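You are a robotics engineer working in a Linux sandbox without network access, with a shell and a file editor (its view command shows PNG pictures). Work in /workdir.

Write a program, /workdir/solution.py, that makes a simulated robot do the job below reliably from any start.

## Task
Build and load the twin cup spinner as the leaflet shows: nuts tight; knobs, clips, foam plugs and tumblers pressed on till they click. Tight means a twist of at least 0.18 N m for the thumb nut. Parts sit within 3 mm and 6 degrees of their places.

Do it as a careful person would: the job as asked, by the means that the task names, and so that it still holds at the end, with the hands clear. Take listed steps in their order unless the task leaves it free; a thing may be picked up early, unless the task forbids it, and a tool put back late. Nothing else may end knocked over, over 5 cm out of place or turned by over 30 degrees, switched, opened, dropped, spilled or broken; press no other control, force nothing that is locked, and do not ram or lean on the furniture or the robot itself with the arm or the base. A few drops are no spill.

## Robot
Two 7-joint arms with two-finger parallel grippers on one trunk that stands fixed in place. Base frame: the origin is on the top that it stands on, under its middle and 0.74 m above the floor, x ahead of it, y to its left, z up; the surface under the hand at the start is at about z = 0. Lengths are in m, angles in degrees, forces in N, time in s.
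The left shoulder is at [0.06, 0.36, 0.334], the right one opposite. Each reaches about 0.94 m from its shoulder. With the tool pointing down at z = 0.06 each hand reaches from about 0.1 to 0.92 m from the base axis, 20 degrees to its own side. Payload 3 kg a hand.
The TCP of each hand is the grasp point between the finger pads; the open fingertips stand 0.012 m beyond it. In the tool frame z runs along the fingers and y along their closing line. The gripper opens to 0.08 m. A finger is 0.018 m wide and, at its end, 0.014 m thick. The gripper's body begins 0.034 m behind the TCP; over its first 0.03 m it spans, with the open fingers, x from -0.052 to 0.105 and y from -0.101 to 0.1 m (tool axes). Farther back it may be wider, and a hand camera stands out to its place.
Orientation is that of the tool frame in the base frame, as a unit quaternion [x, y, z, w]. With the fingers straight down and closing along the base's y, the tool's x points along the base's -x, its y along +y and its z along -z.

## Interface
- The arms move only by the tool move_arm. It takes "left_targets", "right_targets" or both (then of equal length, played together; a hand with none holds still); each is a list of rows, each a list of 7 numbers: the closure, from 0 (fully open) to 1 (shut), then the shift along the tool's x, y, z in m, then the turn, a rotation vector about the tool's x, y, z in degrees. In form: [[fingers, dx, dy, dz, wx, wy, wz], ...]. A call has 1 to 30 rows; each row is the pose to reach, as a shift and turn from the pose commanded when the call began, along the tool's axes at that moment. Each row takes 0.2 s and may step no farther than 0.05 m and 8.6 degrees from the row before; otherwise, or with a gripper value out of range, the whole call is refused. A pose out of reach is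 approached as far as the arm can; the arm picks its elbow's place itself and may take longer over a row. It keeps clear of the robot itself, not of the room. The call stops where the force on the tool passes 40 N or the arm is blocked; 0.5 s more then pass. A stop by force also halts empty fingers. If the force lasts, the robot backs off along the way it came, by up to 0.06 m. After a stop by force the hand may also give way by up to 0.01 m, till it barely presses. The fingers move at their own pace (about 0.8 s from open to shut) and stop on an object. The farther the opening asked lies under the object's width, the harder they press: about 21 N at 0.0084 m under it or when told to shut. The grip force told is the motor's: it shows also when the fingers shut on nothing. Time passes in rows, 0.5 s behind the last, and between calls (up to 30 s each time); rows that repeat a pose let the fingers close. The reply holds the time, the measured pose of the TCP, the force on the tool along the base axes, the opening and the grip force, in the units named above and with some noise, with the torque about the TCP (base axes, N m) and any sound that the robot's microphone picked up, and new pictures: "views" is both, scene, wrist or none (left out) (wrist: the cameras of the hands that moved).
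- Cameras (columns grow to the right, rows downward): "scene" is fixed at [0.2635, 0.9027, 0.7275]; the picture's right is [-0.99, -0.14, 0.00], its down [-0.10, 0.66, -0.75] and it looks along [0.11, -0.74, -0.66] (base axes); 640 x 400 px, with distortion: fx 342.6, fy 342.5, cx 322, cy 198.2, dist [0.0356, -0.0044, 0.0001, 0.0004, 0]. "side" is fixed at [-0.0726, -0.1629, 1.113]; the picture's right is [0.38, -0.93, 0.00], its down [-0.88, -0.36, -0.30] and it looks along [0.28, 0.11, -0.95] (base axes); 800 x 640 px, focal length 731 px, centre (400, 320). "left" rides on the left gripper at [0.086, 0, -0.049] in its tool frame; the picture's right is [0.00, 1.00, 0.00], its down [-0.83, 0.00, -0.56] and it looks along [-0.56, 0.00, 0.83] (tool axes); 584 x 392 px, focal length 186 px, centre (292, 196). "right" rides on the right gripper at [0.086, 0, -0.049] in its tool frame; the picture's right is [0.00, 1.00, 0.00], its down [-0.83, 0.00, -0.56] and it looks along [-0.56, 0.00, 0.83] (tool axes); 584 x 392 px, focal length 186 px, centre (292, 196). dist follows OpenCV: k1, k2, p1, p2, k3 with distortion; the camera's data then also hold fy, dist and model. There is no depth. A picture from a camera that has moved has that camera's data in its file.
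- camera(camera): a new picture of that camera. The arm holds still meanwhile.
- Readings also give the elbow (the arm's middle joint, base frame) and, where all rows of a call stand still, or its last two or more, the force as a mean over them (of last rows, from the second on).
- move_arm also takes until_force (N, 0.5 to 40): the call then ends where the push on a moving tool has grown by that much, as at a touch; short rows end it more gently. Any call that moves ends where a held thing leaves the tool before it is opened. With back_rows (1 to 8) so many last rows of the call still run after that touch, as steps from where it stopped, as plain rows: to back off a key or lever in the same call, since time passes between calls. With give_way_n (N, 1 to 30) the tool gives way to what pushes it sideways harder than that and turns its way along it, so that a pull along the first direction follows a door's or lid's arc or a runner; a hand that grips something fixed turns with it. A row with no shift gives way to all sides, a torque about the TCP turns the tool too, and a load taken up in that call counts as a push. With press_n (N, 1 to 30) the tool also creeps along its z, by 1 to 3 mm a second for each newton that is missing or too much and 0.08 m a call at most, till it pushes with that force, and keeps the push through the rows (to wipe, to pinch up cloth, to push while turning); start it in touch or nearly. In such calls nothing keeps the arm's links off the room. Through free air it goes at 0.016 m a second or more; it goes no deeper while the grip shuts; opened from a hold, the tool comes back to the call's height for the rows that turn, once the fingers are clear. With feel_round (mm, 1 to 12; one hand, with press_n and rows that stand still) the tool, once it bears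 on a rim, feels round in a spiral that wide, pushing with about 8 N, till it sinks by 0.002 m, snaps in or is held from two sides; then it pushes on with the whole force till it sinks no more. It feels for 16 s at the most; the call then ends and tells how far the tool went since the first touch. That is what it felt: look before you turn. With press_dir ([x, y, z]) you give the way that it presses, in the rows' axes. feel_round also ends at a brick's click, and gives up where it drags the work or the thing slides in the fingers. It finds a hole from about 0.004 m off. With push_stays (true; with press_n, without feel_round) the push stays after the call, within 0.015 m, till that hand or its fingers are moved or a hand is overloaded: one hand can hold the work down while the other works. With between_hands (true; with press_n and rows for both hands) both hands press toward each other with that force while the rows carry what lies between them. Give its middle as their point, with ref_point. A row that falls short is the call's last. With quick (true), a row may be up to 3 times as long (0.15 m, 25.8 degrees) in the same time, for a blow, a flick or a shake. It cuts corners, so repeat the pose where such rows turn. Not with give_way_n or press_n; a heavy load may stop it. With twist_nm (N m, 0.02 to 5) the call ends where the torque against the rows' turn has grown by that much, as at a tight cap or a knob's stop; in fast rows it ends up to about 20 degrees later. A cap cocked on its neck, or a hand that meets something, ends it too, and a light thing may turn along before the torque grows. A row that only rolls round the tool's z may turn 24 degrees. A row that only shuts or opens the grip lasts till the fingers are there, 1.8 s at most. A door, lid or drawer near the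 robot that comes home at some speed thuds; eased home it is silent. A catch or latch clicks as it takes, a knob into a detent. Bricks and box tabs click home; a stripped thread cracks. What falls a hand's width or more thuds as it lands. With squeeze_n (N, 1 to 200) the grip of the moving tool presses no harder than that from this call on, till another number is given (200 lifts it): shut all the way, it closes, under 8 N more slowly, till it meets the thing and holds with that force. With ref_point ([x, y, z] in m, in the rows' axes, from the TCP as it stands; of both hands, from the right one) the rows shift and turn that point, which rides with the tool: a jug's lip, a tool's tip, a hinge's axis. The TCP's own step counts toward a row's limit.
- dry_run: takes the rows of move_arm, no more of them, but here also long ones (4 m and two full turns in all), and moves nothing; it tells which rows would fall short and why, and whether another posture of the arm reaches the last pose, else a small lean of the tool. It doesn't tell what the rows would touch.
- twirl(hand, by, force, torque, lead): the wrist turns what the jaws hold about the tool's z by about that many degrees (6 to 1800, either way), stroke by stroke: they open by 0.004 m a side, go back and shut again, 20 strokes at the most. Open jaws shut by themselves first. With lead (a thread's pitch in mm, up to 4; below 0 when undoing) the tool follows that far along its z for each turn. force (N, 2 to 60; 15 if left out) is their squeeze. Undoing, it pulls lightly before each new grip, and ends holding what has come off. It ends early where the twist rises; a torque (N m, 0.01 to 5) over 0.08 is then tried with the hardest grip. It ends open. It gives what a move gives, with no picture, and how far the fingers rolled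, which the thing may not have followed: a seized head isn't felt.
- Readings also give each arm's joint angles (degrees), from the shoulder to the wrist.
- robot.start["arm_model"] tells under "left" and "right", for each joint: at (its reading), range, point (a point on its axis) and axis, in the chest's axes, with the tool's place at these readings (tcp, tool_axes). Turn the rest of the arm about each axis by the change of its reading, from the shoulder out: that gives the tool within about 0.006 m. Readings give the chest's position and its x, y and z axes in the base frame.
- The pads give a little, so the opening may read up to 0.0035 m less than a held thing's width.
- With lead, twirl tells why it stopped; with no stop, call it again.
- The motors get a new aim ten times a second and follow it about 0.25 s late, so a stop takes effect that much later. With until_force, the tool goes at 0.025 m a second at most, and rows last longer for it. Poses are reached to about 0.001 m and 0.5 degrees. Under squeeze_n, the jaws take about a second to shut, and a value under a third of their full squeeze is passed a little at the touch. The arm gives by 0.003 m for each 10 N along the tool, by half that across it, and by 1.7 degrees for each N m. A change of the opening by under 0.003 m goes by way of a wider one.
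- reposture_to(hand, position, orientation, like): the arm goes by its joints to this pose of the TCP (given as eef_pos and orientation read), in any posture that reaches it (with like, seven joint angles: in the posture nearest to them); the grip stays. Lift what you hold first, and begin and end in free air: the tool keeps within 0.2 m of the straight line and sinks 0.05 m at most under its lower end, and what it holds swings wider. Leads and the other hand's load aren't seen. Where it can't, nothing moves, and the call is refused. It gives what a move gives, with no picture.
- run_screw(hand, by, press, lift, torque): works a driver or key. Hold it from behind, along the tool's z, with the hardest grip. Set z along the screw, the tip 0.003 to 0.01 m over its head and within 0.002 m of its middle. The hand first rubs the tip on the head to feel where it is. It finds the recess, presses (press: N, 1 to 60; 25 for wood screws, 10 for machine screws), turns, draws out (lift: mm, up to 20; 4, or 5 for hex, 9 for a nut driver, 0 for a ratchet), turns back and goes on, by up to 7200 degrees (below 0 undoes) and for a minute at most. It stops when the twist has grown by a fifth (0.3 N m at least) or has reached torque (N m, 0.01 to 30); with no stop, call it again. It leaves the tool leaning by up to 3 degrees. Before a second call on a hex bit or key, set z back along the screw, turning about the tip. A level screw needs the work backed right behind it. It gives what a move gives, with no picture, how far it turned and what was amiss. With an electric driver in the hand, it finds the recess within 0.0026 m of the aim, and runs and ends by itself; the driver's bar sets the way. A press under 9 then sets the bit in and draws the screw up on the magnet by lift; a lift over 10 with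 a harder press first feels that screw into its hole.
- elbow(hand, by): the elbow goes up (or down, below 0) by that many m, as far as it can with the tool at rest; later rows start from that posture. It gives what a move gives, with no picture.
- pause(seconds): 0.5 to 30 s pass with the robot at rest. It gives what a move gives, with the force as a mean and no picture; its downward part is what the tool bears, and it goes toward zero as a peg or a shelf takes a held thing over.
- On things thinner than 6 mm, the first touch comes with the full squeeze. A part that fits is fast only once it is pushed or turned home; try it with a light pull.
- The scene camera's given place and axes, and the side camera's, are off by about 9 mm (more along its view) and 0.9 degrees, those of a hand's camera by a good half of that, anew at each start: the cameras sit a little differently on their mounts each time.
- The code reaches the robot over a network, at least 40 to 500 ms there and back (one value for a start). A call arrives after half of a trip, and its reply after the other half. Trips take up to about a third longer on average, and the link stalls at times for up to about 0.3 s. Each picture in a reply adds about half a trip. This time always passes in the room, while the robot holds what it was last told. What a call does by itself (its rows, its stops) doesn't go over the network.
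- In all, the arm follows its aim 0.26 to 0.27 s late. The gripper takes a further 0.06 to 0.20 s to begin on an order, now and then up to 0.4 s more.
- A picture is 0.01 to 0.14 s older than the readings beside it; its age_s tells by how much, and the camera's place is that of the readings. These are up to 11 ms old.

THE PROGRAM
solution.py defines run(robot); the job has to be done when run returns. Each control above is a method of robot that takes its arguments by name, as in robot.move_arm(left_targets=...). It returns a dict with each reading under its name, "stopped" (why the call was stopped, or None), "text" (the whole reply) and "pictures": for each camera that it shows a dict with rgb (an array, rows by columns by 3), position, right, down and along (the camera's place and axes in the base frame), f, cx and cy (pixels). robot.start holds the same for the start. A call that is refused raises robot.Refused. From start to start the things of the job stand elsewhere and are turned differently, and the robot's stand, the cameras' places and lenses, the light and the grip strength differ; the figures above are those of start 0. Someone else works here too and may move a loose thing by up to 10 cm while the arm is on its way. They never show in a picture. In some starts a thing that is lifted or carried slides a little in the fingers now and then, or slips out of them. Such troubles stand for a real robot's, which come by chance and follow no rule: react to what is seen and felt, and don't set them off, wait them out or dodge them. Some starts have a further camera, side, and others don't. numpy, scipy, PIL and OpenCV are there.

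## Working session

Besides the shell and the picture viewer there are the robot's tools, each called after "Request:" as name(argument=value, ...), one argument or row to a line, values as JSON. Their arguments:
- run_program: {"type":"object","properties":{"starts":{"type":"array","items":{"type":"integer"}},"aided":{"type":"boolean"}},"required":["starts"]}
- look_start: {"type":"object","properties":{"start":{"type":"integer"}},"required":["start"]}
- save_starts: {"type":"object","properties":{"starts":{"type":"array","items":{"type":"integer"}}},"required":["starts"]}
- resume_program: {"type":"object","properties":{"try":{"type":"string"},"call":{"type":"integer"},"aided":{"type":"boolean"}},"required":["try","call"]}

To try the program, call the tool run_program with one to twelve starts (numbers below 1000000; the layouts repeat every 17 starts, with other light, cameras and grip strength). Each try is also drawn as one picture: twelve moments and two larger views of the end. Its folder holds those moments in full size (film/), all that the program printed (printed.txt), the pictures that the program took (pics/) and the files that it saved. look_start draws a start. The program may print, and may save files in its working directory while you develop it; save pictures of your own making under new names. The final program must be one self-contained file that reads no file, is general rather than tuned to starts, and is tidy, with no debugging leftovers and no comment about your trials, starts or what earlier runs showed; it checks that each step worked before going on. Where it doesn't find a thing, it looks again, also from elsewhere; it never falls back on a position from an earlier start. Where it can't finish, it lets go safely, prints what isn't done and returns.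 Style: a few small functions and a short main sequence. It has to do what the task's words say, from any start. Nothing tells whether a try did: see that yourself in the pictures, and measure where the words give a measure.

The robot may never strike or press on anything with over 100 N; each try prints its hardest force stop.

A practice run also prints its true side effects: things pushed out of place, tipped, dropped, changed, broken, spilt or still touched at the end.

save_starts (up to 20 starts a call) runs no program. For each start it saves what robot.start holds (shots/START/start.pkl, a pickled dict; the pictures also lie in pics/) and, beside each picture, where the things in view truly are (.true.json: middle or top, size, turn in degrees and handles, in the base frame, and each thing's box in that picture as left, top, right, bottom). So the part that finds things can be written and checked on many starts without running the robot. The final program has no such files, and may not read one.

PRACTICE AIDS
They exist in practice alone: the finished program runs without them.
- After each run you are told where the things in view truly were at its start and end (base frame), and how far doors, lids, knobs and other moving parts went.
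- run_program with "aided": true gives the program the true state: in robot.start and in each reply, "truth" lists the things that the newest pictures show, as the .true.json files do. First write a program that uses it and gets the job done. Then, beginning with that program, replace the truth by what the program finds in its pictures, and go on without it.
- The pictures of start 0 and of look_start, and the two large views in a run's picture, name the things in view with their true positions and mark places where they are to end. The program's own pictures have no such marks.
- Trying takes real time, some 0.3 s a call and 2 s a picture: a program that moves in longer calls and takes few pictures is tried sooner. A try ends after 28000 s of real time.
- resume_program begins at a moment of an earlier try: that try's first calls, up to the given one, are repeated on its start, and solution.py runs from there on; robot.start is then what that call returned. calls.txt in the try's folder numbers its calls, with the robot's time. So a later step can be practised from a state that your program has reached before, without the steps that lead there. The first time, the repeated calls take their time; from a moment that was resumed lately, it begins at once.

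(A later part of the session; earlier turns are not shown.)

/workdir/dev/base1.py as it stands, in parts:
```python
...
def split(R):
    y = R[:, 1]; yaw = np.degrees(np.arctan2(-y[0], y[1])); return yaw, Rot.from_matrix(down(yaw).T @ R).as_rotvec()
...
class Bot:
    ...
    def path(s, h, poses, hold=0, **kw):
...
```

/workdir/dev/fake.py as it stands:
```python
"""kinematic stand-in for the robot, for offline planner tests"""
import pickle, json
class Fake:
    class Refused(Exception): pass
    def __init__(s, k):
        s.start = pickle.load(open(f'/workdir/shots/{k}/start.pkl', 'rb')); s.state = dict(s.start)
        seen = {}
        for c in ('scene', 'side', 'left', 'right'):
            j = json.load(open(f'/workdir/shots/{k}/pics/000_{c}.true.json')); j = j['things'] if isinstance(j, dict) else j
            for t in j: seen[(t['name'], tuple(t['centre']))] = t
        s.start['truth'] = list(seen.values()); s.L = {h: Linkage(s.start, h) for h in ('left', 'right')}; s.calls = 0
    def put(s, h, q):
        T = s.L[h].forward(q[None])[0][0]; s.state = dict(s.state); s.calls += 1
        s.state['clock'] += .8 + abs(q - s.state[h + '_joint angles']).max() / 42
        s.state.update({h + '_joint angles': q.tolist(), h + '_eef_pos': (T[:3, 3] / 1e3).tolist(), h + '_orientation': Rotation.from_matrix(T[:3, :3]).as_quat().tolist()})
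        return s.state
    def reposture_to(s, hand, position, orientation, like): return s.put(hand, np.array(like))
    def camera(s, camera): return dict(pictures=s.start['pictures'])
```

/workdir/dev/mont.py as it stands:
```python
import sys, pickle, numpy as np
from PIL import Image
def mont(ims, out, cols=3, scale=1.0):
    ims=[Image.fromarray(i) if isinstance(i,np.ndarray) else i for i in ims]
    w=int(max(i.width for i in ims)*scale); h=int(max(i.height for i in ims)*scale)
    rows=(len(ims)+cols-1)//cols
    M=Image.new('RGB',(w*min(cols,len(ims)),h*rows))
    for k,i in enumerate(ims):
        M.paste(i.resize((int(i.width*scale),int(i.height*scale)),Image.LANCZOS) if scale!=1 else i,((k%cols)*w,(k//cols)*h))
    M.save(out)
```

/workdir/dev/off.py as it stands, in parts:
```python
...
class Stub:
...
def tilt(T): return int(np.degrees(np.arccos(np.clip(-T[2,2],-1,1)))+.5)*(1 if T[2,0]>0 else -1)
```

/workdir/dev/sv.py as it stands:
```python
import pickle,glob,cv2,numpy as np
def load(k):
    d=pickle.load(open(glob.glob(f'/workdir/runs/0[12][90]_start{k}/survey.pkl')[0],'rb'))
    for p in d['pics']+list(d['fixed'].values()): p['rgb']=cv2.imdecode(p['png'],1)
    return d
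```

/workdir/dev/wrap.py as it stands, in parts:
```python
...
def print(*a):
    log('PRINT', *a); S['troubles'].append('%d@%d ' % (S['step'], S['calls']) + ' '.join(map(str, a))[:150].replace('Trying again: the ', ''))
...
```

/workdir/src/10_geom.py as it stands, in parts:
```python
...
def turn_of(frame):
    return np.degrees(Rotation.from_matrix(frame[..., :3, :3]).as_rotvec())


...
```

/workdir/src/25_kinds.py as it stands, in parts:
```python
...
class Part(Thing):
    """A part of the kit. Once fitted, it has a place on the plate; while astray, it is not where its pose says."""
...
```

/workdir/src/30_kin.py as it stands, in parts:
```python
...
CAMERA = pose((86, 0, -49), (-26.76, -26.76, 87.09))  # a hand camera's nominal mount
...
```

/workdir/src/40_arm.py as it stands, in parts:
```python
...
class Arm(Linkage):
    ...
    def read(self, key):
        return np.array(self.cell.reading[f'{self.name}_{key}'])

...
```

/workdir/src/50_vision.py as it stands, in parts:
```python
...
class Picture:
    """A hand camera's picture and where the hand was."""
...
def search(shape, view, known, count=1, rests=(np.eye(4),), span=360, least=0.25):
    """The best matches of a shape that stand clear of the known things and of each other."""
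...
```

```bash
cd /workdir; cat src/80_skills.py; cat dev/off.py; ls dev runs
```

```text
# ---------------------------------------------------------------- handling the parts

def misfit(part, first, second):
    """How far (mm) and by what angle two poses of a part differ; a round part's own turn doesn't count."""
    step = inv(first) @ second
    turn = np.degrees(np.arccos(min(step[2, 2], 1))) if part.kind.folds == ROUND else norm(turn_of(step))
    return norm(apply(step, part.shape.centre) - part.shape.centre), turn


def others(cell, *but):
    return [part for part in cell.parts if part not in but and not part.astray]


def spot(cell, part, picture):
    """Fits a loose part anew, and marks it as astray if it doesn't show."""
    before, hiders = part.pose, others(cell, part)
    fit(part, [picture], hiders=hiders, reaches=(8, 5, 3, 2, 1.5))
    score = likeness(part, [picture], hiders)
    if score is not None and score < 0.4 * part.kind.likeness:
        part.pose, part.astray = before, True
        raise Trouble(f'the {part.name} is not where it was')


def locate_plate(cell, picture):
    """Fits the plate anew and takes the fitted parts along."""
    before = cell.plate.pose
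    if fit(cell.plate, [picture], (4, 4, 0, 0, 0, 2), others(cell), (6, 4, 2.5, 1.5)) < 0.2:
        cell.plate.pose = before
    for part in cell.parts:
        if part.place is not None:
            part.pose = cell.plate.pose @ part.place


def check_hold(arm, picture):
    """Follows the load if it has slid in the fingers."""
    part = arm.load
    if abs(arm.gap - arm.held_gap) > 4:
        raise Trouble(f'the {part.name} has left the fingers')
    expected = part.pose = picture.tool @ arm.hold
    fit(part, [picture], (3, 0, 3, 0, 4, 0), reaches=(8, 5, 3, 2), axes=picture.tool[:3, :3])
    shift, turn = misfit(part, expected, part.pose)
    if shift > 2.5 or turn > 4:
        arm.hold = inv(picture.tool) @ part.pose
    part.pose = picture.tool @ arm.hold


def descend(arm, tool):
    """Goes on gently toward the work, noting the way back."""
    arm.trail.append(arm.pose)
    if not arm.slide(tool, until_force=4):
        arm.cell.failures.append(tool)
        raise Trouble(f'the {arm.name} hand met something')


def back_out(arm):
    while arm.trail:
        arm.slide(arm.trail.pop())


def settle(arm, tool, direction):
    """Hops to and fro along a direction till the tool stands squarely on the line through this pose."""
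    for _ in range(10):
        error = (tool - arm.pose)[:3, 3]
        along = error @ direction
        if norm(error - along * direction) < 0.5 and norm(turn_of(inv(arm.pose) @ tool)) < 0.5:
            return
        arm.checked(arm.play([pose((np.copysign(1.5, along) - along) * direction) @ tool]))


def push(arm, direction, force, seat, **options):
    """Presses along a direction till the tool sinks no more or is past its seat; tells whether a click was heard."""
    clicked = False
    for _ in range(12):
        before = arm.pose
        rows = int(np.clip((seat - before)[:3, 3] @ direction / (0.4 * force), 0, 22)) + 6
        reply = arm.checked(arm.still(rows, press_n=force, press_dir=(direction @ before[:3, :3]).tolist(), **options))
        clicked |= bool(re.search('heard:.*(snap|click)', reply['text']))
        if (arm.pose - before)[:3, 3] @ direction < 0.7 or (arm.pose - seat)[:3, 3] @ direction > 3:
            break
    return clicked


def take(cell, way):
    """Picks a part up, steering by what the hand's camera shows."""
    arm, part = way.arm, way.part
    part.pose = way.place
    arm.jaws(way.gap)
    arm.go(way.posture, way.path[0])
    for height in (22, 0, None):
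        spot(cell, part, look(arm))
        shift, turn = misfit(part, way.place, part.pose)
        if shift > 6 or turn > 8:
            raise Trouble(f'the {part.name} stands elsewhere')
        if height is not None:
            descend(arm, raised(part.pose @ way.grasp.tool, height))
    arm.checked(arm.jaws(0))
    if abs(arm.gap + 1 - way.grasp.width) > 3.5:
        arm.jaws(way.gap)
        part.astray = True
        raise Trouble(f'the fingers missed the {part.name}')
    slid = inv(arm.pose) @ part.pose @ way.grasp.tool
    arm.hold = pose(slid[:3, 3] * (1, 0, 1), turn_of(slid) * Y) @ inv(way.grasp.tool)
    arm.load, arm.held_gap, arm.trail = part, arm.gap, arm.trail[:1]
    back_out(arm)


def bring(cell, way, goal):
    """Carries the load to where it meets its goal, a function, and returns the tool's pose for the seat."""
    arm = way.arm
    arm.go(way.posture, way.path[0])
    for height in (22, 0, None):
        picture = look(arm)
        check_hold(arm, picture)
        locate_plate(cell, picture)
        seat = goal() @ inv(arm.hold)
        if norm((seat - way.path[-1])[:3, 3]) > 8 or norm(turn_of(inv(seat) @ way.path[-1])) > 6:
            raise Trouble(f'the way for the {way.part.name} has changed')
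        if height is not None:
            descend(arm, raised(pose(way.entry) @ seat, height))
    return seat


def release(arm, gap):
    arm.checked(arm.jaws(gap))
    arm.load.pose, arm.load = arm.pose @ arm.hold, None


def set_down(cell, way):
    """Puts the load on the bench."""
    push(way.arm, -Z, 4, bring(cell, way, lambda: way.place))
    release(way.arm, way.gap)
    way.part.pose = way.place
    back_out(way.arm)


def mount(cell, way):
    """Presses the load into its place on the plate and lets go once it sits there."""
    arm, part, direction = way.arm, way.part, -unit(way.entry)
    place = inv(cell.plate.pose) @ way.place
    seat = bring(cell, way, lambda: cell.plate.pose @ place)
    settle(arm, pose(way.entry) @ seat, direction)
    arm.trail.append(arm.pose)
    clicked = push(arm, direction, 4, seat)
    for force, options in ((part.kind.force, {}), (part.kind.force, {'feel_round': 4}), (2 * part.kind.force, {})):
        clicked |= push(arm, direction, force, seat, **options)
        if (seat - arm.pose)[:3, 3] @ direction < 1.8 and clicked >= part.kind.clicks:
            release(arm, way.gap)
            part.place = place
            part.pose = cell.plate.pose @ place
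            return back_out(arm)
    raise Trouble(f'the {part.name} did not go home')


def stroke(arm, start, sweep, gap):
    """Opens, swings back to the start, grips the nut and turns it; returns the twist at the end."""
    now = arm.pose
    commanded = now @ pose(-(arm.read('force') @ now[:3, :3]) * (0.15, 0.15, 0.3) * (norm(arm.read('force')) > 2))
    back = [commanded] + between(commanded, start, 25, 8.3)
    onward = [start] + between(start, turn_about(start[:3, 3], -sweep * Z) @ start, 25, 8.3)
    closures = [1 - gap / OPEN] * len(back) + [0.8] * (len(onward) + 2)
    arm.checked(arm.play(back + onward + onward[-1:] * 2, closures, commanded))
    if not 22 < arm.gap < 28:
        raise Trouble('the fingers missed the nut')
    return arm.read('torque')[2]


def tighten(cell, nut):
    """Runs a nut down its stud, stroke by stroke, till it is tight."""
    way, sweep = plan_strokes(cell, nut, pose(-NUT_TRAVEL * Z) @ nut.pose)
    arm, start = way.arm, inv(cell.plate.pose) @ way.place @ way.grasp.tool
    arm.jaws(way.gap)
    arm.go(way.posture, way.path[0])
    for height in (22, 0):
        locate_plate(cell, look(arm))
        descend(arm, raised(cell.plate.pose @ start, height))
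    for count in range(1, int(600 * NUT_TRAVEL / sweep)):
        if stroke(arm, cell.plate.pose @ start, sweep, way.gap) > TIGHT:
            nut.place = pose(-NUT_TRAVEL * Z) @ nut.place
            arm.jaws(way.gap)
            return back_out(arm)
        if count % 8 == 0:
            locate_plate(cell, look(arm))
    raise Trouble('the nut does not get tight')


def hand_space():
    """Points in the plate's frame that hand and wrist take up in the usual grasps, grasp by grasp."""
    points = np.vstack([hand_points(40)[::9], cylinder(58, (-250, -130)).skin(45)])
    tools = [pose((x, lane, z), lane / 60 * yaw * Z) @ pose(turn=tilt * Y) @ axes_pose(0 * Z, -np.sign(tilt) * X, -Z)
             for lane in (-60, 60) for x, z, tilt, yaw in ((-170, 30, -36, 25), (-170, 30, -36, -10), (-170, 30, -36, -45),
                                                          (-15, 62, 15, 0), (100, 26, 15, 0), (230, 68, 45, 0))]
    return apply(np.array(tools), points)


def roomiest_plate_pose(cell):
    """The pose, near the plate's present one, that leaves the hands most room."""
    fixed = [thing for thing in cell.obstacles(cell.plate, *cell.parts) if thing.name != 'bench']
    staying = [part for part in cell.parts if part.name not in ('motor', 'bridge', 'nut')]
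    space, rim, options = hand_space(), PLATE.solids[0].outline(15)[0], []
    for dx, dy, yaw in itertools.product(range(-40, 41, 10), range(-40, 41, 10), range(-15, 16, 5)):
        place = pose((dx, dy, 0)) @ cell.plate.pose @ pose(turn=yaw * Z)
        effort = np.hypot(dx, dy) / 4 + abs(yaw) / 2
        if np.hypot(dx, dy) < 42 and (not effort or clearance(apply(place, rim)[None], fixed + cell.parts)[0] > 5):
            want = np.r_[25 - clearance(apply(place, space), fixed), 8 - clearance(apply(place, space[[0, 1, 2, 6, 7, 8]]), staying)]
            want = (np.maximum(want, 0) ** 2).sum() / 20
            options.append((want + effort + 35 * bool(effort), place))
    return min(options, key=lambda option: option[0])[1]


def make_room(cell):
    """Slides the bare plate a little, held by its inner ribs, if it lies too near a base or the leaflet."""
    goal = roomiest_plate_pose(cell)
    if np.allclose(goal, cell.plate.pose):
        return
    site = Site(cell, cell.plate, RIB_GRASPS, cell.plate.pose)
    target = Site(cell, cell.plate, RIB_GRASPS, goal)
    way = plan_move(cell, site, target)[1]
    if not way:
        return
    arm = way.arm
    arm.jaws(OPEN)
    arm.go(way.posture, way.path[0])
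    for height in (22, 5):
        locate_plate(cell, look(arm))
        descend(arm, raised(cell.plate.pose @ way.grasp.tool, height))
    push(arm, -Z, 2, raised(arm.pose, -5))
    arm.jaws(0)
    if abs(arm.gap - way.grasp.width) < 4:
        motion = goal @ inv(cell.plate.pose)
        arm.slide(motion @ arm.pose, step=4)
        cell.plate.pose, arm.trail = goal, [motion @ arm.trail[0]]
    arm.jaws(OPEN)
    back_out(arm)
    locate_plate(cell, look(arm))
"""offline helpers"""
import sys,glob,pickle,time,os
sys.path.insert(0,'/workdir/dev')
for f in sorted(glob.glob('/workdir/src/*.py')): exec(compile(open(f).read(),f,'exec'))
exec(open('/workdir/dev/fake.py').read())
import sv
from mont import mont
np.set_printoptions(precision=2,suppress=True,linewidth=170)
class Stub:
    def __init__(s,name): s.name=name; s.mount=CAMERA
def old_survey(k,cal=True):
    d=sv.load(k); arms={h:Stub(h) for h in('left','right')}; pics=[]
    for p in d['pics']:
        a=arms[p['hand']]; a.pose=p['tool']; a.gap=p['gap']; P=Picture(a,p); P.tag=p['tag']; pics.append(P)
    if cal and os.path.exists('/workdir/dev/cal.pkl'):
        c=pickle.load(open('/workdir/dev/cal.pkl','rb'))[k]
        for h in arms: arms[h].mount=c[h]
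        d['plate']=c['plate']
    return d,arms,pics
SH={'spinner base plate':PLATE,'support bridge':BRIDGE,'spinner motor':MOTOR,'bearing saddle':SADDLE,'drip tray':TRAY,'pink collar arm':ARMS['pink'],'green collar arm':ARMS['green'],'speed knob':KNOB,'keeper clip':CLIP,'pink foam plug':PLUGS['pink'],'black skinny tumbler':TUMBLERS['black']}
def true_things(truth):
    out=[]
    for t in truth:
        n=t['name']; x,y,z=1000*np.array(t['centre']); yaw=t['yaw']
        if 'collar' in n: yaw+=90 if 'pink' in n else -90
        out.append(Thing(n,SH[n],pose((x,y,27 if 'collar' in n else 0),yaw*Z)))
    return out
def yaw_of(T): return np.degrees(np.arctan2(T[1,0],T[0,0]))
def draw(P,things,k=1,crop=None,hiders=(),size=300):
    uv=np.vstack([P.outline(t.shape,t.pose,hiders)[1] for t in things]); im=(255*(P.rgb/255.)**.75).astype('u1')
    if crop is not None:
        c=(uv.min(0)+uv.max(0))/2; k=size/((uv.max(0)-uv.min(0)).max()+crop); o=size/2-k*c; sz=(size,size)
    else: o=np.array([k/2-.5]*2); sz=(int(584*k),int(392*k))
    im=cv2.warpAffine(im,np.array([[k,0,o[0]],[0,k,o[1]]]),sz,flags=cv2.INTER_CUBIC)
    for p in (uv*k+o).round().astype(int): cv2.circle(im,(int(p[0]),int(p[1])),0,(0,255,255),-1)
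    return im
NAMES=dict(gplug='green plug',pplug='pink plug',btum='black tumbler',wtum='white tumbler',garm='green arm',parm='pink arm')
WALL={17:(-527,732),18:(-529,732),20:(-828,733),23:(-978,686),24:(-528,734),25:(-927,735),28:(-827,734),31:(-880,683),33:(-828,733)}
def offline_cell(k):
    r=Fake(k%17); cell=Cell(r); F=pickle.load(open(f'/workdir/dev/found{k}.pkl','rb'))
    side,back=WALL.get(k,(-1028,733)); cell.plate.pose=F[0][1]
    cell.room=dict(leaflet=Thing('leaflet',LEAFLET_STAND,F[1][1]),back=Thing('wall',Shape(Solid((back+10,2000),2000,(0,2000))),pose()),side=Thing('wall',Shape(Solid(2000,(-2000,side-10),(0,2000))),pose()))
    cell.parts=[Part(NAMES.get(n,n)) for n,p in F[2:]]
    for q,(n,p) in zip(cell.parts,F[2:]): q.pose=p; q.astray=False
    if k==28: [p for p in cell.parts if p.name=='saddle'][1].pose=pose((570,39,0),-66*Z)
    A=[p for p in cell.parts if 'arm' in p.name]; R=A[0].pose.copy(); R[:3,3]=(A[0].pose[:3,3]+A[1].pose[:3,3])/2*(1,1,0); cell.room['rack']=Thing('rack',RACK,R)
    cell.choose_homes()
    for a in cell.arms: r.put(a.name,a.home)
    cell.reading=r.state
    return cell
def tilt(T): return int(np.degrees(np.arccos(np.clip(-T[2,2],-1,1)))+.5)*(1 if T[2,0]>0 else -1)
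dev:
base0.py
base1.py
base2.py
build.sh
cal.pkl
dfit.py
fake.py
found17.pkl
found18.pkl
found19.pkl
found20.pkl
found21.pkl
found22.pkl
found23.pkl
found24.pkl
found25.pkl
found26.pkl
found27.pkl
found28.pkl
found29.pkl
found30.pkl
found31.pkl
found32.pkl
found33.pkl
kin.py
m_parts.py
m_plate.py
mont.py
off.py
ov.py
p1.py
par3.pkl
par3r.pkl
pf.py
shots.py
survey1.py
sv.py
wrap.py

runs:
002_start5
003_start0
004_start3
005_start3
006_start3
007_start3
008_start3
009_start3
010_start3
011_start3
012_start3
013_start3
014_start3
015_start3
016_start3
017_start20
017_start3
017_start37
018_start3
019_start17
019_start18
019_start19
019_start20
019_start21
019_start22
019_start23
019_start24
019_start25
020_start26
020_start27
020_start28
020_start29
020_start30
020_start31
020_start32
020_start33
021_start3
022_start18
022_start20
022_start22
```

```bash
cd /workdir; ls runs/022_start20 v | head -80; cat runs/022_start20/log.txt | cut -c1-220 | head -80
```

```text
runs/022_start20:
calls.txt
film
film.png
log.txt
looks.pkl
pics
printed.txt
solution.py
state_00.pkl
state_01.pkl
state_02.pkl
state_03.pkl
state_04.pkl

v:
a.png
above.png
b.png
c.png
d.png
f.png
g.png
leaf.png
rest.png
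scene0.png
scene1.png
scene2.png
side0.png
side1.png
side2.png
< 0.76>8 13 plate [ 369.  -199.6] [ -0.  -0. -98.] true[ 2.  -3.4  0. ]
8 13 walls 723.0 -814.0
29 52 calibrated 6 [ 371.1 -202.6   -0.9] [ -0.   -0.  -98.1] true[-0.1 -0.4  0.9] [-4.6 -0.6  0.3 -0.2 -0.   0.2] [-3.2  0.6 -8.   0.   0.  -0.5]
< 0.76>50 81 walls 733.0 -829.0
<motor 0.77 0.65><bridge 0.62><nut 0.87 0.86 0.84><clip 0.76 0.75><knob 0.93 0.92><saddle 0.46 0.43><green plug ><green plug 0.84><pink plug 0.81><black tumbler 0.94><tray 0.77 0.76><green arm 0.51><pink arm 0.57><white 
50 81 room [-30.   0.   0.] [0. 0. 0.]
55 106   plate [0.1 0.1 0. ] [ 0.  0. -0.] found 0.75 true[-0.2 -0.6  0.9]
57 108   plate [0.5 0.6 0. ] [0.  0.  0.2] found 0.54 true[-0.7 -1.2  0.9]
60 115   push 2  left 1.7 side [ 0.5 -0.2  0. ] F [ 1.1 -0.6  0.2] T [0. 4. 3.] 
64 121 PRINT Trying again: the right arm fell short
64 121 room [0. 0. 0.] [0. 0. 0.]
64 121 == step 1 install motor cpu 32
64 121 take motor right cost -4 tilt 0 gap 64 width 48 at [14.  0. 70.]
67 129   spot motor [-0.3 -0.2  0. ] [ 0.   0.  -0.3] like 0.59 true[ 0.9 -0.2  0. ]
69 134   spot motor [0.1 1.8 0. ] [0.  0.  0.5] like 0.69 true[ 0.8 -2.1  0. ]
71 136   spot motor [0.8 0.5 0. ] [ 0.   0.  -0.5] like 0.69 true[-0.  -2.6  0. ]
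73 139   taken gap 48.2 grip 38.9 F [ 0.   0.1 -2.7] slid [-0.7  0.  -1.2]
73 139 mount motor right cost 6 tilt 0 gap 55 width 48 at [14.  0. 70.]
75 141   hold [ 0.6 -0.   0.2] [-0.   0.4  0. ] found 0.65 gap 48.2  true[-0.4 -1.9  0.7]
75 141   plate [10.5 -1.6  0. ] [0.  0.  3.4] found 0.83 true[0.3 0.2 0.9]
77 145   hold [ 0.6 -0.   0.2] [-0.   0.5  0. ] found 0.64 gap 48.2  true[-0.2 -1.9 -0.2]
77 145   plate [0.2 0.2 0. ] [0. 0. 0.] found 0.78 true[ 0.1 -0.   0.9]
79 147   hold [ 0.8 -0.  -0. ] [-0.   0.4  0. ] found 0.66 gap 48.2  true[ 0.6 -2.3  0.1]
79 147   plate [-0.2  0.3  0. ] [0. 0. 0.] found 0.75 true[ 0.4 -0.3  0.9]
83 155   push 4  left 0.5 side [ 0.9 -0.3  0. ] F [ 0.1  0.2 -0.1] T [-3. -5. -1.] 
84 156   push 8  left 0.5 side [ 1.  -0.4  0. ] F [ 1.2 -1.   5.2] T [ -5. -10.   0.] 
88 161   mounted
88 161 == step 2 install motor cpu 34
88 161 take motor left cost 1 tilt 0 gap 64 width 48 at [14.  0. 70.]
94 174   spot motor [-0.2 -1.7  0. ] [ 0.   0.  -0.2] like 0.66 true[0.3 1.  0. ]
96 179   spot motor [0.1 1.3 0. ] [0.  0.  0.1] like 0.67 true[ 0.2 -0.3  0. ]
98 181   spot motor [ 0.2 -0.1  0. ] [ 0.   0.  -0.1] like 0.65 true[ 0.  -0.2  0. ]
100 184   taken gap 47.9 grip 39.3 F [-0.3 -0.2 -2.2] slid [ 0.8  0.  -1.1]
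100 184 mount motor left cost 12 tilt 0 gap 55 width 48 at [14.  0. 70.]
102 186   hold [-0.6 -0.  -0.1] [ 0.   0.8 -0. ] found 0.69 gap 47.9  true[ 0.2 -0.3  0.5]
102 186   plate [-0.5 -0.6  0. ] [ 0.   0.  -0.2] found 0.84 true[0.9 0.2 0.9]
104 190   hold [ 0.  -0.  -0.3] [-0.   1.1  0. ] found 0.54 gap 47.9  true[-0.3  0.6  0.5]
104 190   plate [ 0.7 -0.   0. ] [0. 0. 0.] found 0.77 true[0.2 0.2 0.9]
106 192   hold [ 0.   0.  -0.3] [ 0.  1. -0.] found 0.54 gap 47.9  true[-0.3  0.3  0.5]
106 192   plate [-0.  -0.2  0. ] [ 0.  0. -0.] found 0.72 true[0.2 0.4 0.9]
113 202   push 4  left 0.9 side [ 0.1 -0.4  0. ] F [-0.8 -0.4  0.9] T [ 3. -2.  1.] 
114 204   push 8  left 0.8 side [ 0.  -0.5  0. ] F [-2.8 -1.4  5.5] T [ 5. -4.  0.] 
118 208   mounted
118 208 == step 3 install bridge cpu 35
118 208 take bridge right cost -3 tilt -15 gap 62 width 46 at [ 0. 60. 22.]
126 224   spot bridge [0.5 0.6 0. ] [ 0.  -0.   0.2] like 0.67 true[-0.1 -0.4  0. ]
128 228   spot bridge [-0.8 -0.2  0. ] [ 0.  -0.  -0.1] like 0.69 true[ 0.6 -0.3  0. ]
130 229   spot bridge [0.4 1.4 0. ] [ 0.  -0.   0.5] like 0.73 true[ 0.2 -1.7  0. ]
132 233   taken gap 45.5 grip 39.3 F [ 0.   0.3 -1.6] slid [-2.2  0.   0.8]
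132 233 mount bridge right cost 23 tilt -15 gap 53 width 46 at [ 0. 60. 22.]
134 235   hold [ 2.  -0.  -0.8] [-0.   0.2  0. ] found 0.60 gap 45.5  true[-0.3 -2.4 -0.2]
134 235   plate [-0.   0.9  0. ] [0.  0.  0.1] found 0.79 true[ 0.3 -0.5  0.9]
136 239   hold [ 1.8 -0.  -0.7] [ 0.  -0.3 -0. ] found 0.63 gap 45.5  true[-0.1 -3.3 -0.4]
136 239   plate [-0.2  0.9  0. ] [ 0.  0. -0.] found 0.61 true[ 0.4 -1.4  0.9]
138 241   hold [ 2.2  0.  -0.8] [-0.  -1.1  0. ] found 0.61 gap 45.5  true[-0.1 -2.6 -0.7]
138 241   plate [0.3 0.5 0. ] [ 0.   0.  -0.2] found 0.61 true[ 0.2 -2.   0.9]
145 251   push 4  left 1.0 side [ 0.3 -0.5  0. ] F [-1.2  0.3  0.2] T [14.  5.  1.] 
146 252   push 8  left 0.9 side [0.3 0.  0. ] F [-0.9 -0.5  3.3] T [18.  3. -3.] 
150 257   mounted
150 257 == step 4 install nut cpu 37
```

View /workdir/start0/pics/000_side.png

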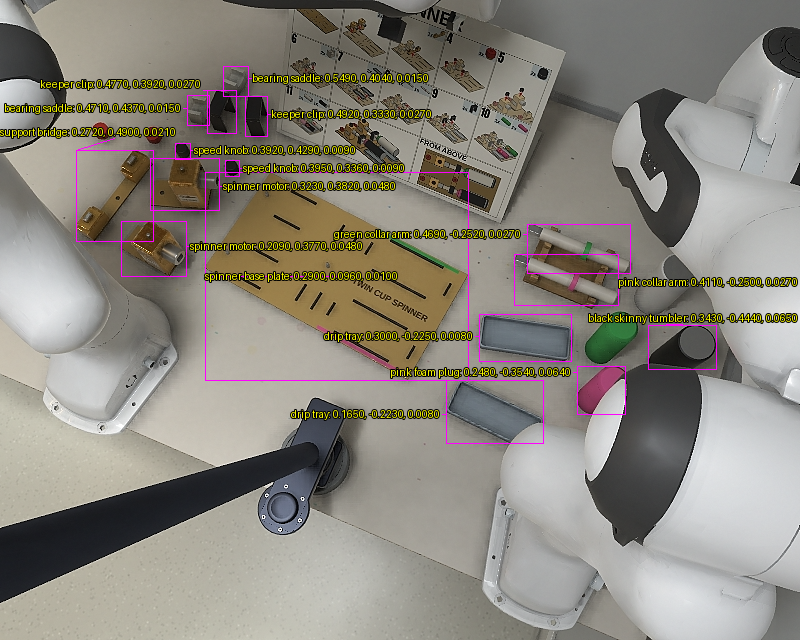

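View /workdir/v/leaf.png

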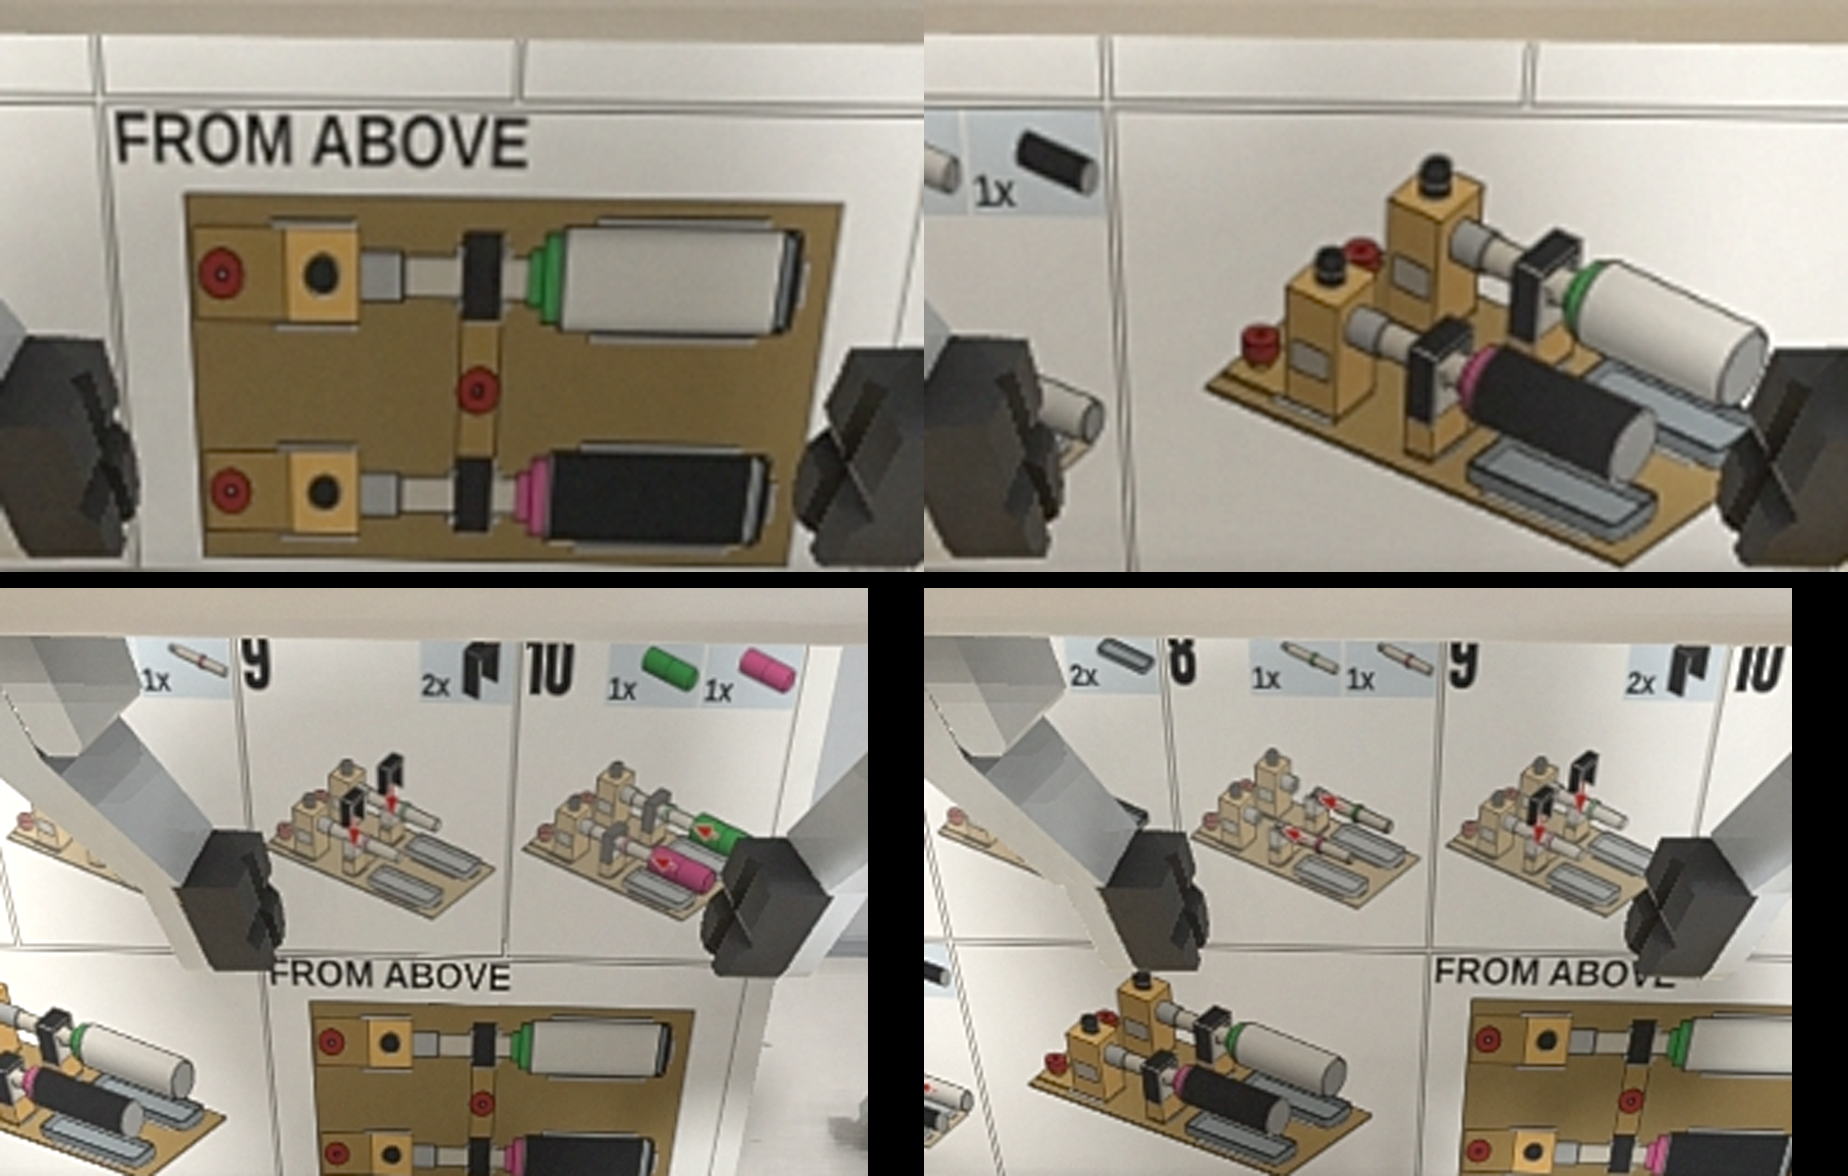

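```bash
cd /workdir; cat runs/022_start22/log.txt | cut -c1-200 | sed -n 5,45p; cat runs/022_start18/log.txt | cut -c1-200 | sed -n 5,30p; cat dev/fake.py dev/mont.py
```

```text
< 0.84>55 93 walls 734.0 -1030.0
<motor 0.71 0.65><bridge 0.59><nut 0.82 0.81 0.81><clip 0.81 0.75><knob 0.95 0.94><saddle 0.43 0.42><green plug ><green plug 0.87><pink plug 0.81><black tumbler 0.94><tray 0.84><tray ><tray ><green ar
<tray ><tray 0.82>79 137 == step 0 make_room  cpu 31
79 137 room [0. 0. 0.] [  0.   0. -10.]
82 144   plate [-0.7  0.2  0. ] [0.  0.  0.3] found 0.58 true[ 0.5 -0.4 -0.2]
84 146   plate [-0.2 -0.7  0. ] [0.  0.  0.1] found 0.58 true[ 0.7  0.3 -0.2]
87 153   push 2  left 1.2 side [ 0.3 -0.3  0. ] F [0.4 0.6 1.8] T [12.  2.  1.] 
88 153   ~ move_arm stopped in row 1 (right hand): the force on the tool passed its limit at 40 N (the readings are from after the
92 156   plate [0.5 0.7 0. ] [ 0.   0.  -0.1] found 0.59 true[ 0.2 -0.4 -0.2]
92 156 == step 1 install motor cpu 32
92 156 take motor right cost -1 tilt 15 gap 64 width 48 at [14.  0. 70.]
95 161   spot motor [0.5 0.3 0. ] [-0.  -0.  -0.3] like 0.56 true[-0.1 -0.2 -0. ]
97 166   spot motor [-0.2  0.3  0. ] [-0.  -0.  -0.1] like 0.61 true[ 0.2 -0.5 -0. ]
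99 168   spot motor [-1.1  0.1  0. ] [-0.  -0.   0.9] like 0.55 true[ 1.3 -0.7 -0. ]
101 171   taken gap 47.8 grip 31.0 F [ 0.6  0.2 -3.5] slid [-0.3  0.  -1.4]
101 171 mount motor right cost 40 tilt 15 gap 55 width 48 at [14.  0. 70.]
103 172   hold [ 0.2  0.  -2.4] [-0.  -3.6  0. ] found 0.48 gap 47.8  true[-0.2 -1.  -0. ]
103 172   plate [-0.2  0.2  0. ] [ 0.   0.  -0.2] found 0.71 true[ 0.4 -0.6 -0.2]
105 174   hold [-0.6  0.  -3.6] [-0.  -5.3  0. ] found 0.45 gap 47.8 CHANGED true[ 0.6 -3.  -3.7]
105 174   plate [0.3 0.2 0. ] [0. 0. 0.] found 0.71 true[ 0.1 -0.9 -0.2]
106 174   ~ move_arm stopped in row 1 (right hand): the force on the tool changed by as much as was asked; the commanded pose now l
106 176 PRINT Trying again: the right hand met something
108 178 mount motor right cost 98 tilt 20 gap 55 width 48 at [14.5  0.  66.8]
110 180   hold [0.5 0.  0.8] [-0.   0.8  0. ] found 0.49 gap 47.8  true[-0.1 -2.1 -3. ]
110 180   plate [ 0.2 -0.2  0. ] [0.  0.  0.1] found 0.71 true[-0.1 -0.7 -0.2]
112 182   hold [ 0.4  0.  -0.3] [-0.  -0.6  0. ] found 0.47 gap 47.8  true[ 0.2 -2.2 -3.3]
112 182   plate [-0.3  0.   0. ] [ 0.   0.  -0.1] found 0.70 true[ 0.2 -0.7 -0.2]
113 182   ~ move_arm stopped in row 1 (right hand): the force on the tool changed by as much as was asked; the commanded pose now l
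113 184 PRINT Trying again: the right hand met something
115 185 mount motor right cost 158 tilt 20 gap 55 width 48 at [14.5  0.  66.8]
117 186   hold [ 0.2 -0.   0.6] [ 0.   0.3 -0. ] found 0.48 gap 47.8  true[ 0.8 -1.7 -2.8]
117 186   plate [0.6 0.7 0. ] [0.  0.  0.2] found 0.68 true[-0.4 -1.4 -0.2]
119 188   hold [ 0.2 -0.  -0.5] [ 0. -1. -0.] found 0.48 gap 47.8  true[ 0.9 -2.5 -2.6]
119 188   plate [-0.6 -0.9  0. ] [ 0.   0.  -0.2] found 0.70 true[ 0.2 -0.5 -0.2]
120 188   ~ move_arm stopped in row 1 (right hand): the force on the tool changed by as much as was asked; the commanded pose now l
120 190 PRINT Trying again: the right hand met something
122 192 mount motor right cost 218 tilt 20 gap 55 width 48 at [14.5  0.  66.8]
124 193   hold [ 0.  -0.   0.8] [ 0.   0.2 -0. ] found 0.51 gap 47.8  true[ 0.1 -2.6 -3.2]
124 193   plate [0.1 0.4 0. ] [0.  0.  0.1] found 0.69 true[ 0.1 -0.9 -0.2]
126 195   hold [ 0.2 -0.  -0.8] [ 0.  -1.6 -0. ] found 0.48 gap 47.8  true[ 0.8 -2.6 -2.4]
126 195   plate [-0.1  0.   0. ] [ 0.   0.  -0.1] found 0.70 true[ 0.2 -0.9 -0.2]
<motor 0.66 0.66><bridge 0.64><nut 0.86 0.86 0.83><clip 0.86 0.84><knob 0.95 0.93><saddle 0.50 0.50><green plug ><green plug 0.85><pink plug 0.89><black tumbler 0.96><tray 0.85 0.82><green arm 0.52><p
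53 108 room [ 40. -10.   0.] [  0.   0. -15.]
60 144   plate [-0.1  0.2  0. ] [0. 0. 0.] found 0.85 true[-0.4 -0.1  0.3]
62 147   plate [0.2 0.4 0. ] [ 0.  0. -0.] found 0.74 true[-0.6 -0.5  0.3]
65 156   push 2  left 0.9 side [0.1 0.1 0. ] F [-0.9  1.4  1.6] T [-12.  -0.  -3.] 
67 158   ~ move_arm stopped in row 5 (right hand): the force on the tool passed its limit at 40 N (the readings are from after the
67 160 PRINT Trying again: the right arm stopped: stopped in row 5 (right hand): the force on the tool passed its limit at 40 N (the readings are from after the stop); the commanded pose is now the me
70 164 room [ 40. -10.   0.] [  0.   0. -15.]
73 169   plate [ 2.7 -1.5  0. ] [ 0.   0.  -0.1] found 0.84 true[-0.3 -0.   0.3]
75 172   plate [ 0.2 -0.   0. ] [0. 0. 0.] found 0.71 true[-0.5 -0.   0.3]
78 181   push 2  left 0.8 side [ 0.5 -0.1  0. ] F [ 0.9 -0.   5.3] T [-20.  -1.   5.] 
79 181   ~ move_arm stopped in row 1 (right hand): the force on the tool passed its limit at 40 N (the readings are from after the
83 186   plate [-0.3  0.2  0. ] [0. 0. 0.] found 0.85 true[-0.2 -0.2  0.3]
83 186 == step 1 install motor cpu 33
83 186 take motor right cost 14 tilt -30 gap 64 width 48 at [14.  0. 76.]
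85 189 PRINT Trying again: reposture_to was refused: it found no way there; nothing moved
85 189 take motor right cost 14 tilt -30 gap 64 width 48 at [14.  0. 76.]
87 192 PRINT Trying again: reposture_to was refused: it found no way there; nothing moved
87 192 take motor right cost 14 tilt -30 gap 64 width 48 at [14.  0. 76.]
89 194 PRINT Trying again: reposture_to was refused: it found no way there; nothing moved
89 194 take motor right cost 14 tilt -30 gap 64 width 48 at [14.  0. 76.]
91 196 PRINT Trying again: reposture_to was refused: it found no way there; nothing moved
91 196 take motor right cost 14 tilt -30 gap 64 width 48 at [14.  0. 76.]
93 199 PRINT Trying again: reposture_to was refused: it found no way there; nothing moved
93 199 take motor right cost 14 tilt -30 gap 64 width 48 at [14.  0. 76.]
95 201 PRINT Stopped: reposture_to was refused: it found no way there; nothing moved. Not done: motor, motor, bridge, nut, nut, nut, knob, knob, saddle, saddle, tray, tray, green arm, pink arm, clip, 
"""kinematic stand-in for the robot, for offline planner tests"""
import pickle, json
class Fake:
    class Refused(Exception): pass
    def __init__(s, k):
        s.start = pickle.load(open(f'/workdir/shots/{k}/start.pkl', 'rb')); s.state = dict(s.start)
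        seen = {}
        for c in ('scene', 'side', 'left', 'right'):
            j = json.load(open(f'/workdir/shots/{k}/pics/000_{c}.true.json')); j = j['things'] if isinstance(j, dict) else j
            for t in j: seen[(t['name'], tuple(t['centre']))] = t
        s.start['truth'] = list(seen.values()); s.L = {h: Linkage(s.start, h) for h in ('left', 'right')}; s.calls = 0
    def put(s, h, q):
        T = s.L[h].forward(q[None])[0][0]; s.state = dict(s.state); s.calls += 1
        s.state['clock'] += .8 + abs(q - s.state[h + '_joint angles']).max() / 42
        s.state.update({h + '_joint angles': q.tolist(), h + '_eef_pos': (T[:3, 3] / 1e3).tolist(), h + '_orientation': Rotation.from_matrix(T[:3, :3]).as_quat().tolist()})
        return s.state
    def reposture_to(s, hand, position, orientation, like): return s.put(hand, np.array(like))
    def camera(s, camera): return dict(pictures=s.start['pictures'])
import sys, pickle, numpy as np
from PIL import Image
def mont(ims, out, cols=3, scale=1.0):
    ims=[Image.fromarray(i) if isinstance(i,np.ndarray) else i for i in ims]
    w=int(max(i.width for i in ims)*scale); h=int(max(i.height for i in ims)*scale)
    rows=(len(ims)+cols-1)//cols
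    M=Image.new('RGB',(w*min(cols,len(ims)),h*rows))
    for k,i in enumerate(ims):
        M.paste(i.resize((int(i.width*scale),int(i.height*scale)),Image.LANCZOS) if scale!=1 else i,((k%cols)*w,(k//cols)*h))
    M.save(out)
```

```bash
cd /workdir; cat >> dev/off.py <<'EOF'
from PIL import Image
def run_looks(run):
    """pictures of a run, with stubs for arms"""
    L=pickle.load(open(f'/workdir/runs/{run}/looks.pkl','rb')); arms={h:Stub(h) for h in('left','right')}; out={}
    for l in L:
        f='/workdir/runs/%s/pics/%03d_%s'%(run,l['call'],l['arm'])
        if not os.path.exists(f+'.png'): continue
        out[l['call']]=(l,f)
    class Lazy(dict):
        def __missing__(s,c):
            l,f=out[c]; j=json.load(open(f+'.json')); a=arms[l['arm']]; a.pose=l['tool']; a.gap=l['gap']
            j=dict(j); j['rgb']=np.array(Image.open(f+'.png').convert('RGB')); P=Picture(a,j); P.l=l; P.call=c; s[c]=P; return P
    for c,(l,f) in out.items(): arms[l['arm']].mount=l['mount']
    return Lazy(),arms,{c:v[0] for c,v in out.items()}
def mnt(a): return np.r_[(inv(CAMERA)@a.mount)[:3,3],turn_of(inv(CAMERA)@a.mount)]
def parts_of(l):
    out=[]
    for n,p,placed,astray,held in l['parts']:
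        q=Part(n); q.pose=p; q.astray=astray; q.held=held; q.place=np.eye(4) if placed else None; out.append(q)
    return out
EOF
ls runs/022_start20/pics | head -50 | tr '\n' ' '; cat runs/022_start20/pics/067_right.json; head -c 1500 runs/022_start20/calls.txt
```

```text
000_left.json 000_left.png 000_right.json 000_right.png 000_scene.json 000_scene.png 000_side.json 000_side.png 005_left.json 005_left.png 010_right.json 010_right.png 017_left.json 017_left.png 022_left.json 022_left.png 026_left.json 026_left.png 031_right.json 031_right.png 035_right.json 035_right.png 037_right.json 037_right.png 040_right.json 040_right.png 042_right.json 042_right.png 044_right.json 044_right.png 047_right.json 047_right.png 049_right.json 049_right.png 053_right.json 053_right.png 055_right.json 055_right.png 058_right.json 058_right.png 060_right.json 060_right.png 062_right.json 062_right.png 069_right.json 069_right.png 071_right.json 071_right.png 084_right.json 084_right.png 1 3.2 s reposture_to
2 5.2 s reposture_to
3 6.8 s reposture_to
4 6.9 s camera
5 9.4 s reposture_to
6 11.8 s reposture_to
7 13.3 s reposture_to
8 13.4 s camera
9 16.9 s reposture_to
10 20.3 s reposture_to
11 22.6 s reposture_to
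12 24.6 s reposture_to
13 24.7 s camera
14 27.0 s reposture_to
15 30.1 s reposture_to
16 32.5 s reposture_to
17 32.5 s camera
18 34.8 s reposture_to
19 36.9 s reposture_to
20 37.0 s camera
21 40.1 s reposture_to
22 42.1 s reposture_to
23 44.0 s reposture_to
24 44.1 s camera
25 46.6 s reposture_to
26 49.0 s reposture_to
27 49.0 s camera
28 51.9 s reposture_to
29 52.0 s camera
30 58.4 s reposture_to
31 58.5 s camera
32 60.5 s reposture_to
33 60.6 s camera
34 63.0 s reposture_to
35 63.0 s camera
36 64.9 s reposture_to
37 64.9 s camera
38 66.9 s reposture_to
39 67.0 s camera
40 69.8 s reposture_to
41 71.5 s reposture_to
42 71.6 s camera
43 73.1 s reposture_to
44 73.2 s camera
45 76.6 s reposture_to
46 76.7 s camera
47 78.5 s reposture_to
48 78.6 s camera
49 81.4 s reposture_to
50 81.5 s camera
51 100.6 s move_arm
52 102.7 s reposture_to
53 104.2 s reposture_to
54 106.1 s reposture_to
55 106.2 s camera
56 108.3 s move_arm
57 108.3 s camera
58 109.7 s move_arm
59 112.8 s move_arm
60 114.8 s move_arm
61 116.5 s move_arm
62 118.7 s move_arm
63 120.2 s move_arm
64 121.4 s move_arm
65 127.2 s move_arm
66 129.0 s reposture_to
67 129.1 s camera
68 133.8 s move_arm
69 133.9 s camera
70 135.5 s move_arm
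71 135.6 s camera
72 137.5 s move_arm
73 139.2 s move_arm
74 141cat: runs/022_start20/pics/067_right.json: No such file or directory
```

```bash
cd /workdir; python - <<'EOF'
import re
s=open('dev/off.py').read()
s=s.replace("""    for l in L:
        f='/workdir/runs/%s/pics/%03d_%s'%(run,l['call'],l['arm'])
        if not os.path.exists(f+'.png'): continue
        out[l['call']]=(l,f)""","""    F=[f[:-4] for f in sorted(glob.glob(f'/workdir/runs/{run}/pics/*.png'),key=lambda f:int(os.path.basename(f).split('_')[0])) if not os.path.basename(f).startswith('000') and re.search('left|right',f[-10:])]
    if len(F)!=len(L): print('pics',len(F),'looks',len(L))
    for l,f in zip(L[::-1],F[::-1]) if len(F)>len(L) else zip(L,F):
        assert f.endswith(l['arm']),(f,l['arm'],l['call']); out[l['call']]=(l,f)""")
open('dev/off.py','w').write(s)
EOF
cat runs/022_start20/pics/069_right.json; cat > /tmp/c1.py <<'EOF'
exec(open('/workdir/dev/off.py').read())
P,arms,L=run_looks('022_start20')
for c,l in L.items(): print(c,l['arm'],l['tool'][:3,3],tilt(l['tool']),l['load'], end=' | ')
EOF
OMP_NUM_THREADS=1 python /tmp/c1.py
```

```text
{"position": [0.3749, -0.178, 0.1232], "right": [-0.9901, 0.1405, 0.0012], "down": [0.1168, 0.8182, 0.563], "along": [0.0781, 0.5576, -0.8264], "f": 185.6, "cx": 292.0, "cy": 196.0, "age_s": 0.044}4 left [381.3 139.2 345. ] 20 None | 8 right [ 391.9 -310.1  345.3] 19 None | 13 left [ 408.3 -157.3  192.1] 20 None | 17 left [ 349.  -250.6  189.1] 16 None | 20 left [289.6 -90.5 202.2] -24 None | 24 right [ 404.8 -222.4  196.3] 15 None | 27 right [ 349.8 -147.6  188.7] 16 None | 29 right [ 361.6 -342.9  204.3] -22 None | 31 right [407.3  66.7 212.1] 20 None | 33 right [355.8 212.2 262. ] 18 None | 35 right [318.5 231.4 208.8] 23 None | 37 right [500.  182.8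 201.4] 27 None | 39 right [580.9  91.8 208.1] 27 None | 42 right [ 389.5 -484.2  218.6] -12 None | 44 right [ 354.5 -616.9  262.1] 18 None | 46 right [ 321.8 -617.1  213. ] 18 None | 48 right [ 490.1 -570.4  206. ] 23 None | 50 right [ 580.3 -603.7  218.6] 17 None | 55 right [387.  -93.9  73.4] 0 None | 57 right [385.2 -93.2  39.9] 0 None | 67 right [179.8  41.7 191.7] 0 None | 69 right [177.6  38.2  90.9] 0 None | 71 right [180.7  42.7  69.2] 0 None | 75 right [ 416.3 -102.6  191.2] 0 motor | 77 right [ 422.  -100.9  111.9] -1 motor | 79 right [419.3 -99.5  92.6] -1 motor | 94 left [328.7  68.5 197.3] 0 None | 96 left [327.4  68.8  91.8] 0 None | 98 left [330.9  67.4  68.9] 0 None | 102 left [300.6 -89.6 197.3] 0 motor | 104 left [302.1 -90.3 113.4] 0 motor | 106 left [301.1 -90.   94.4] 0 motor | 126 right [336.2 189.8  99.6] -15 None | 128 right [337.6 190.6  44.1] -15 None | 130 right [336.3 190.8  22.9] -15 None | 134 right [ 412.9 -194.8  149.2] -15 bridge | 136 right [ 413.7 -195.3   66.6] -15 bridge | 138 right [ 411.7 -195.5   45.6] -15 bridge | 
```

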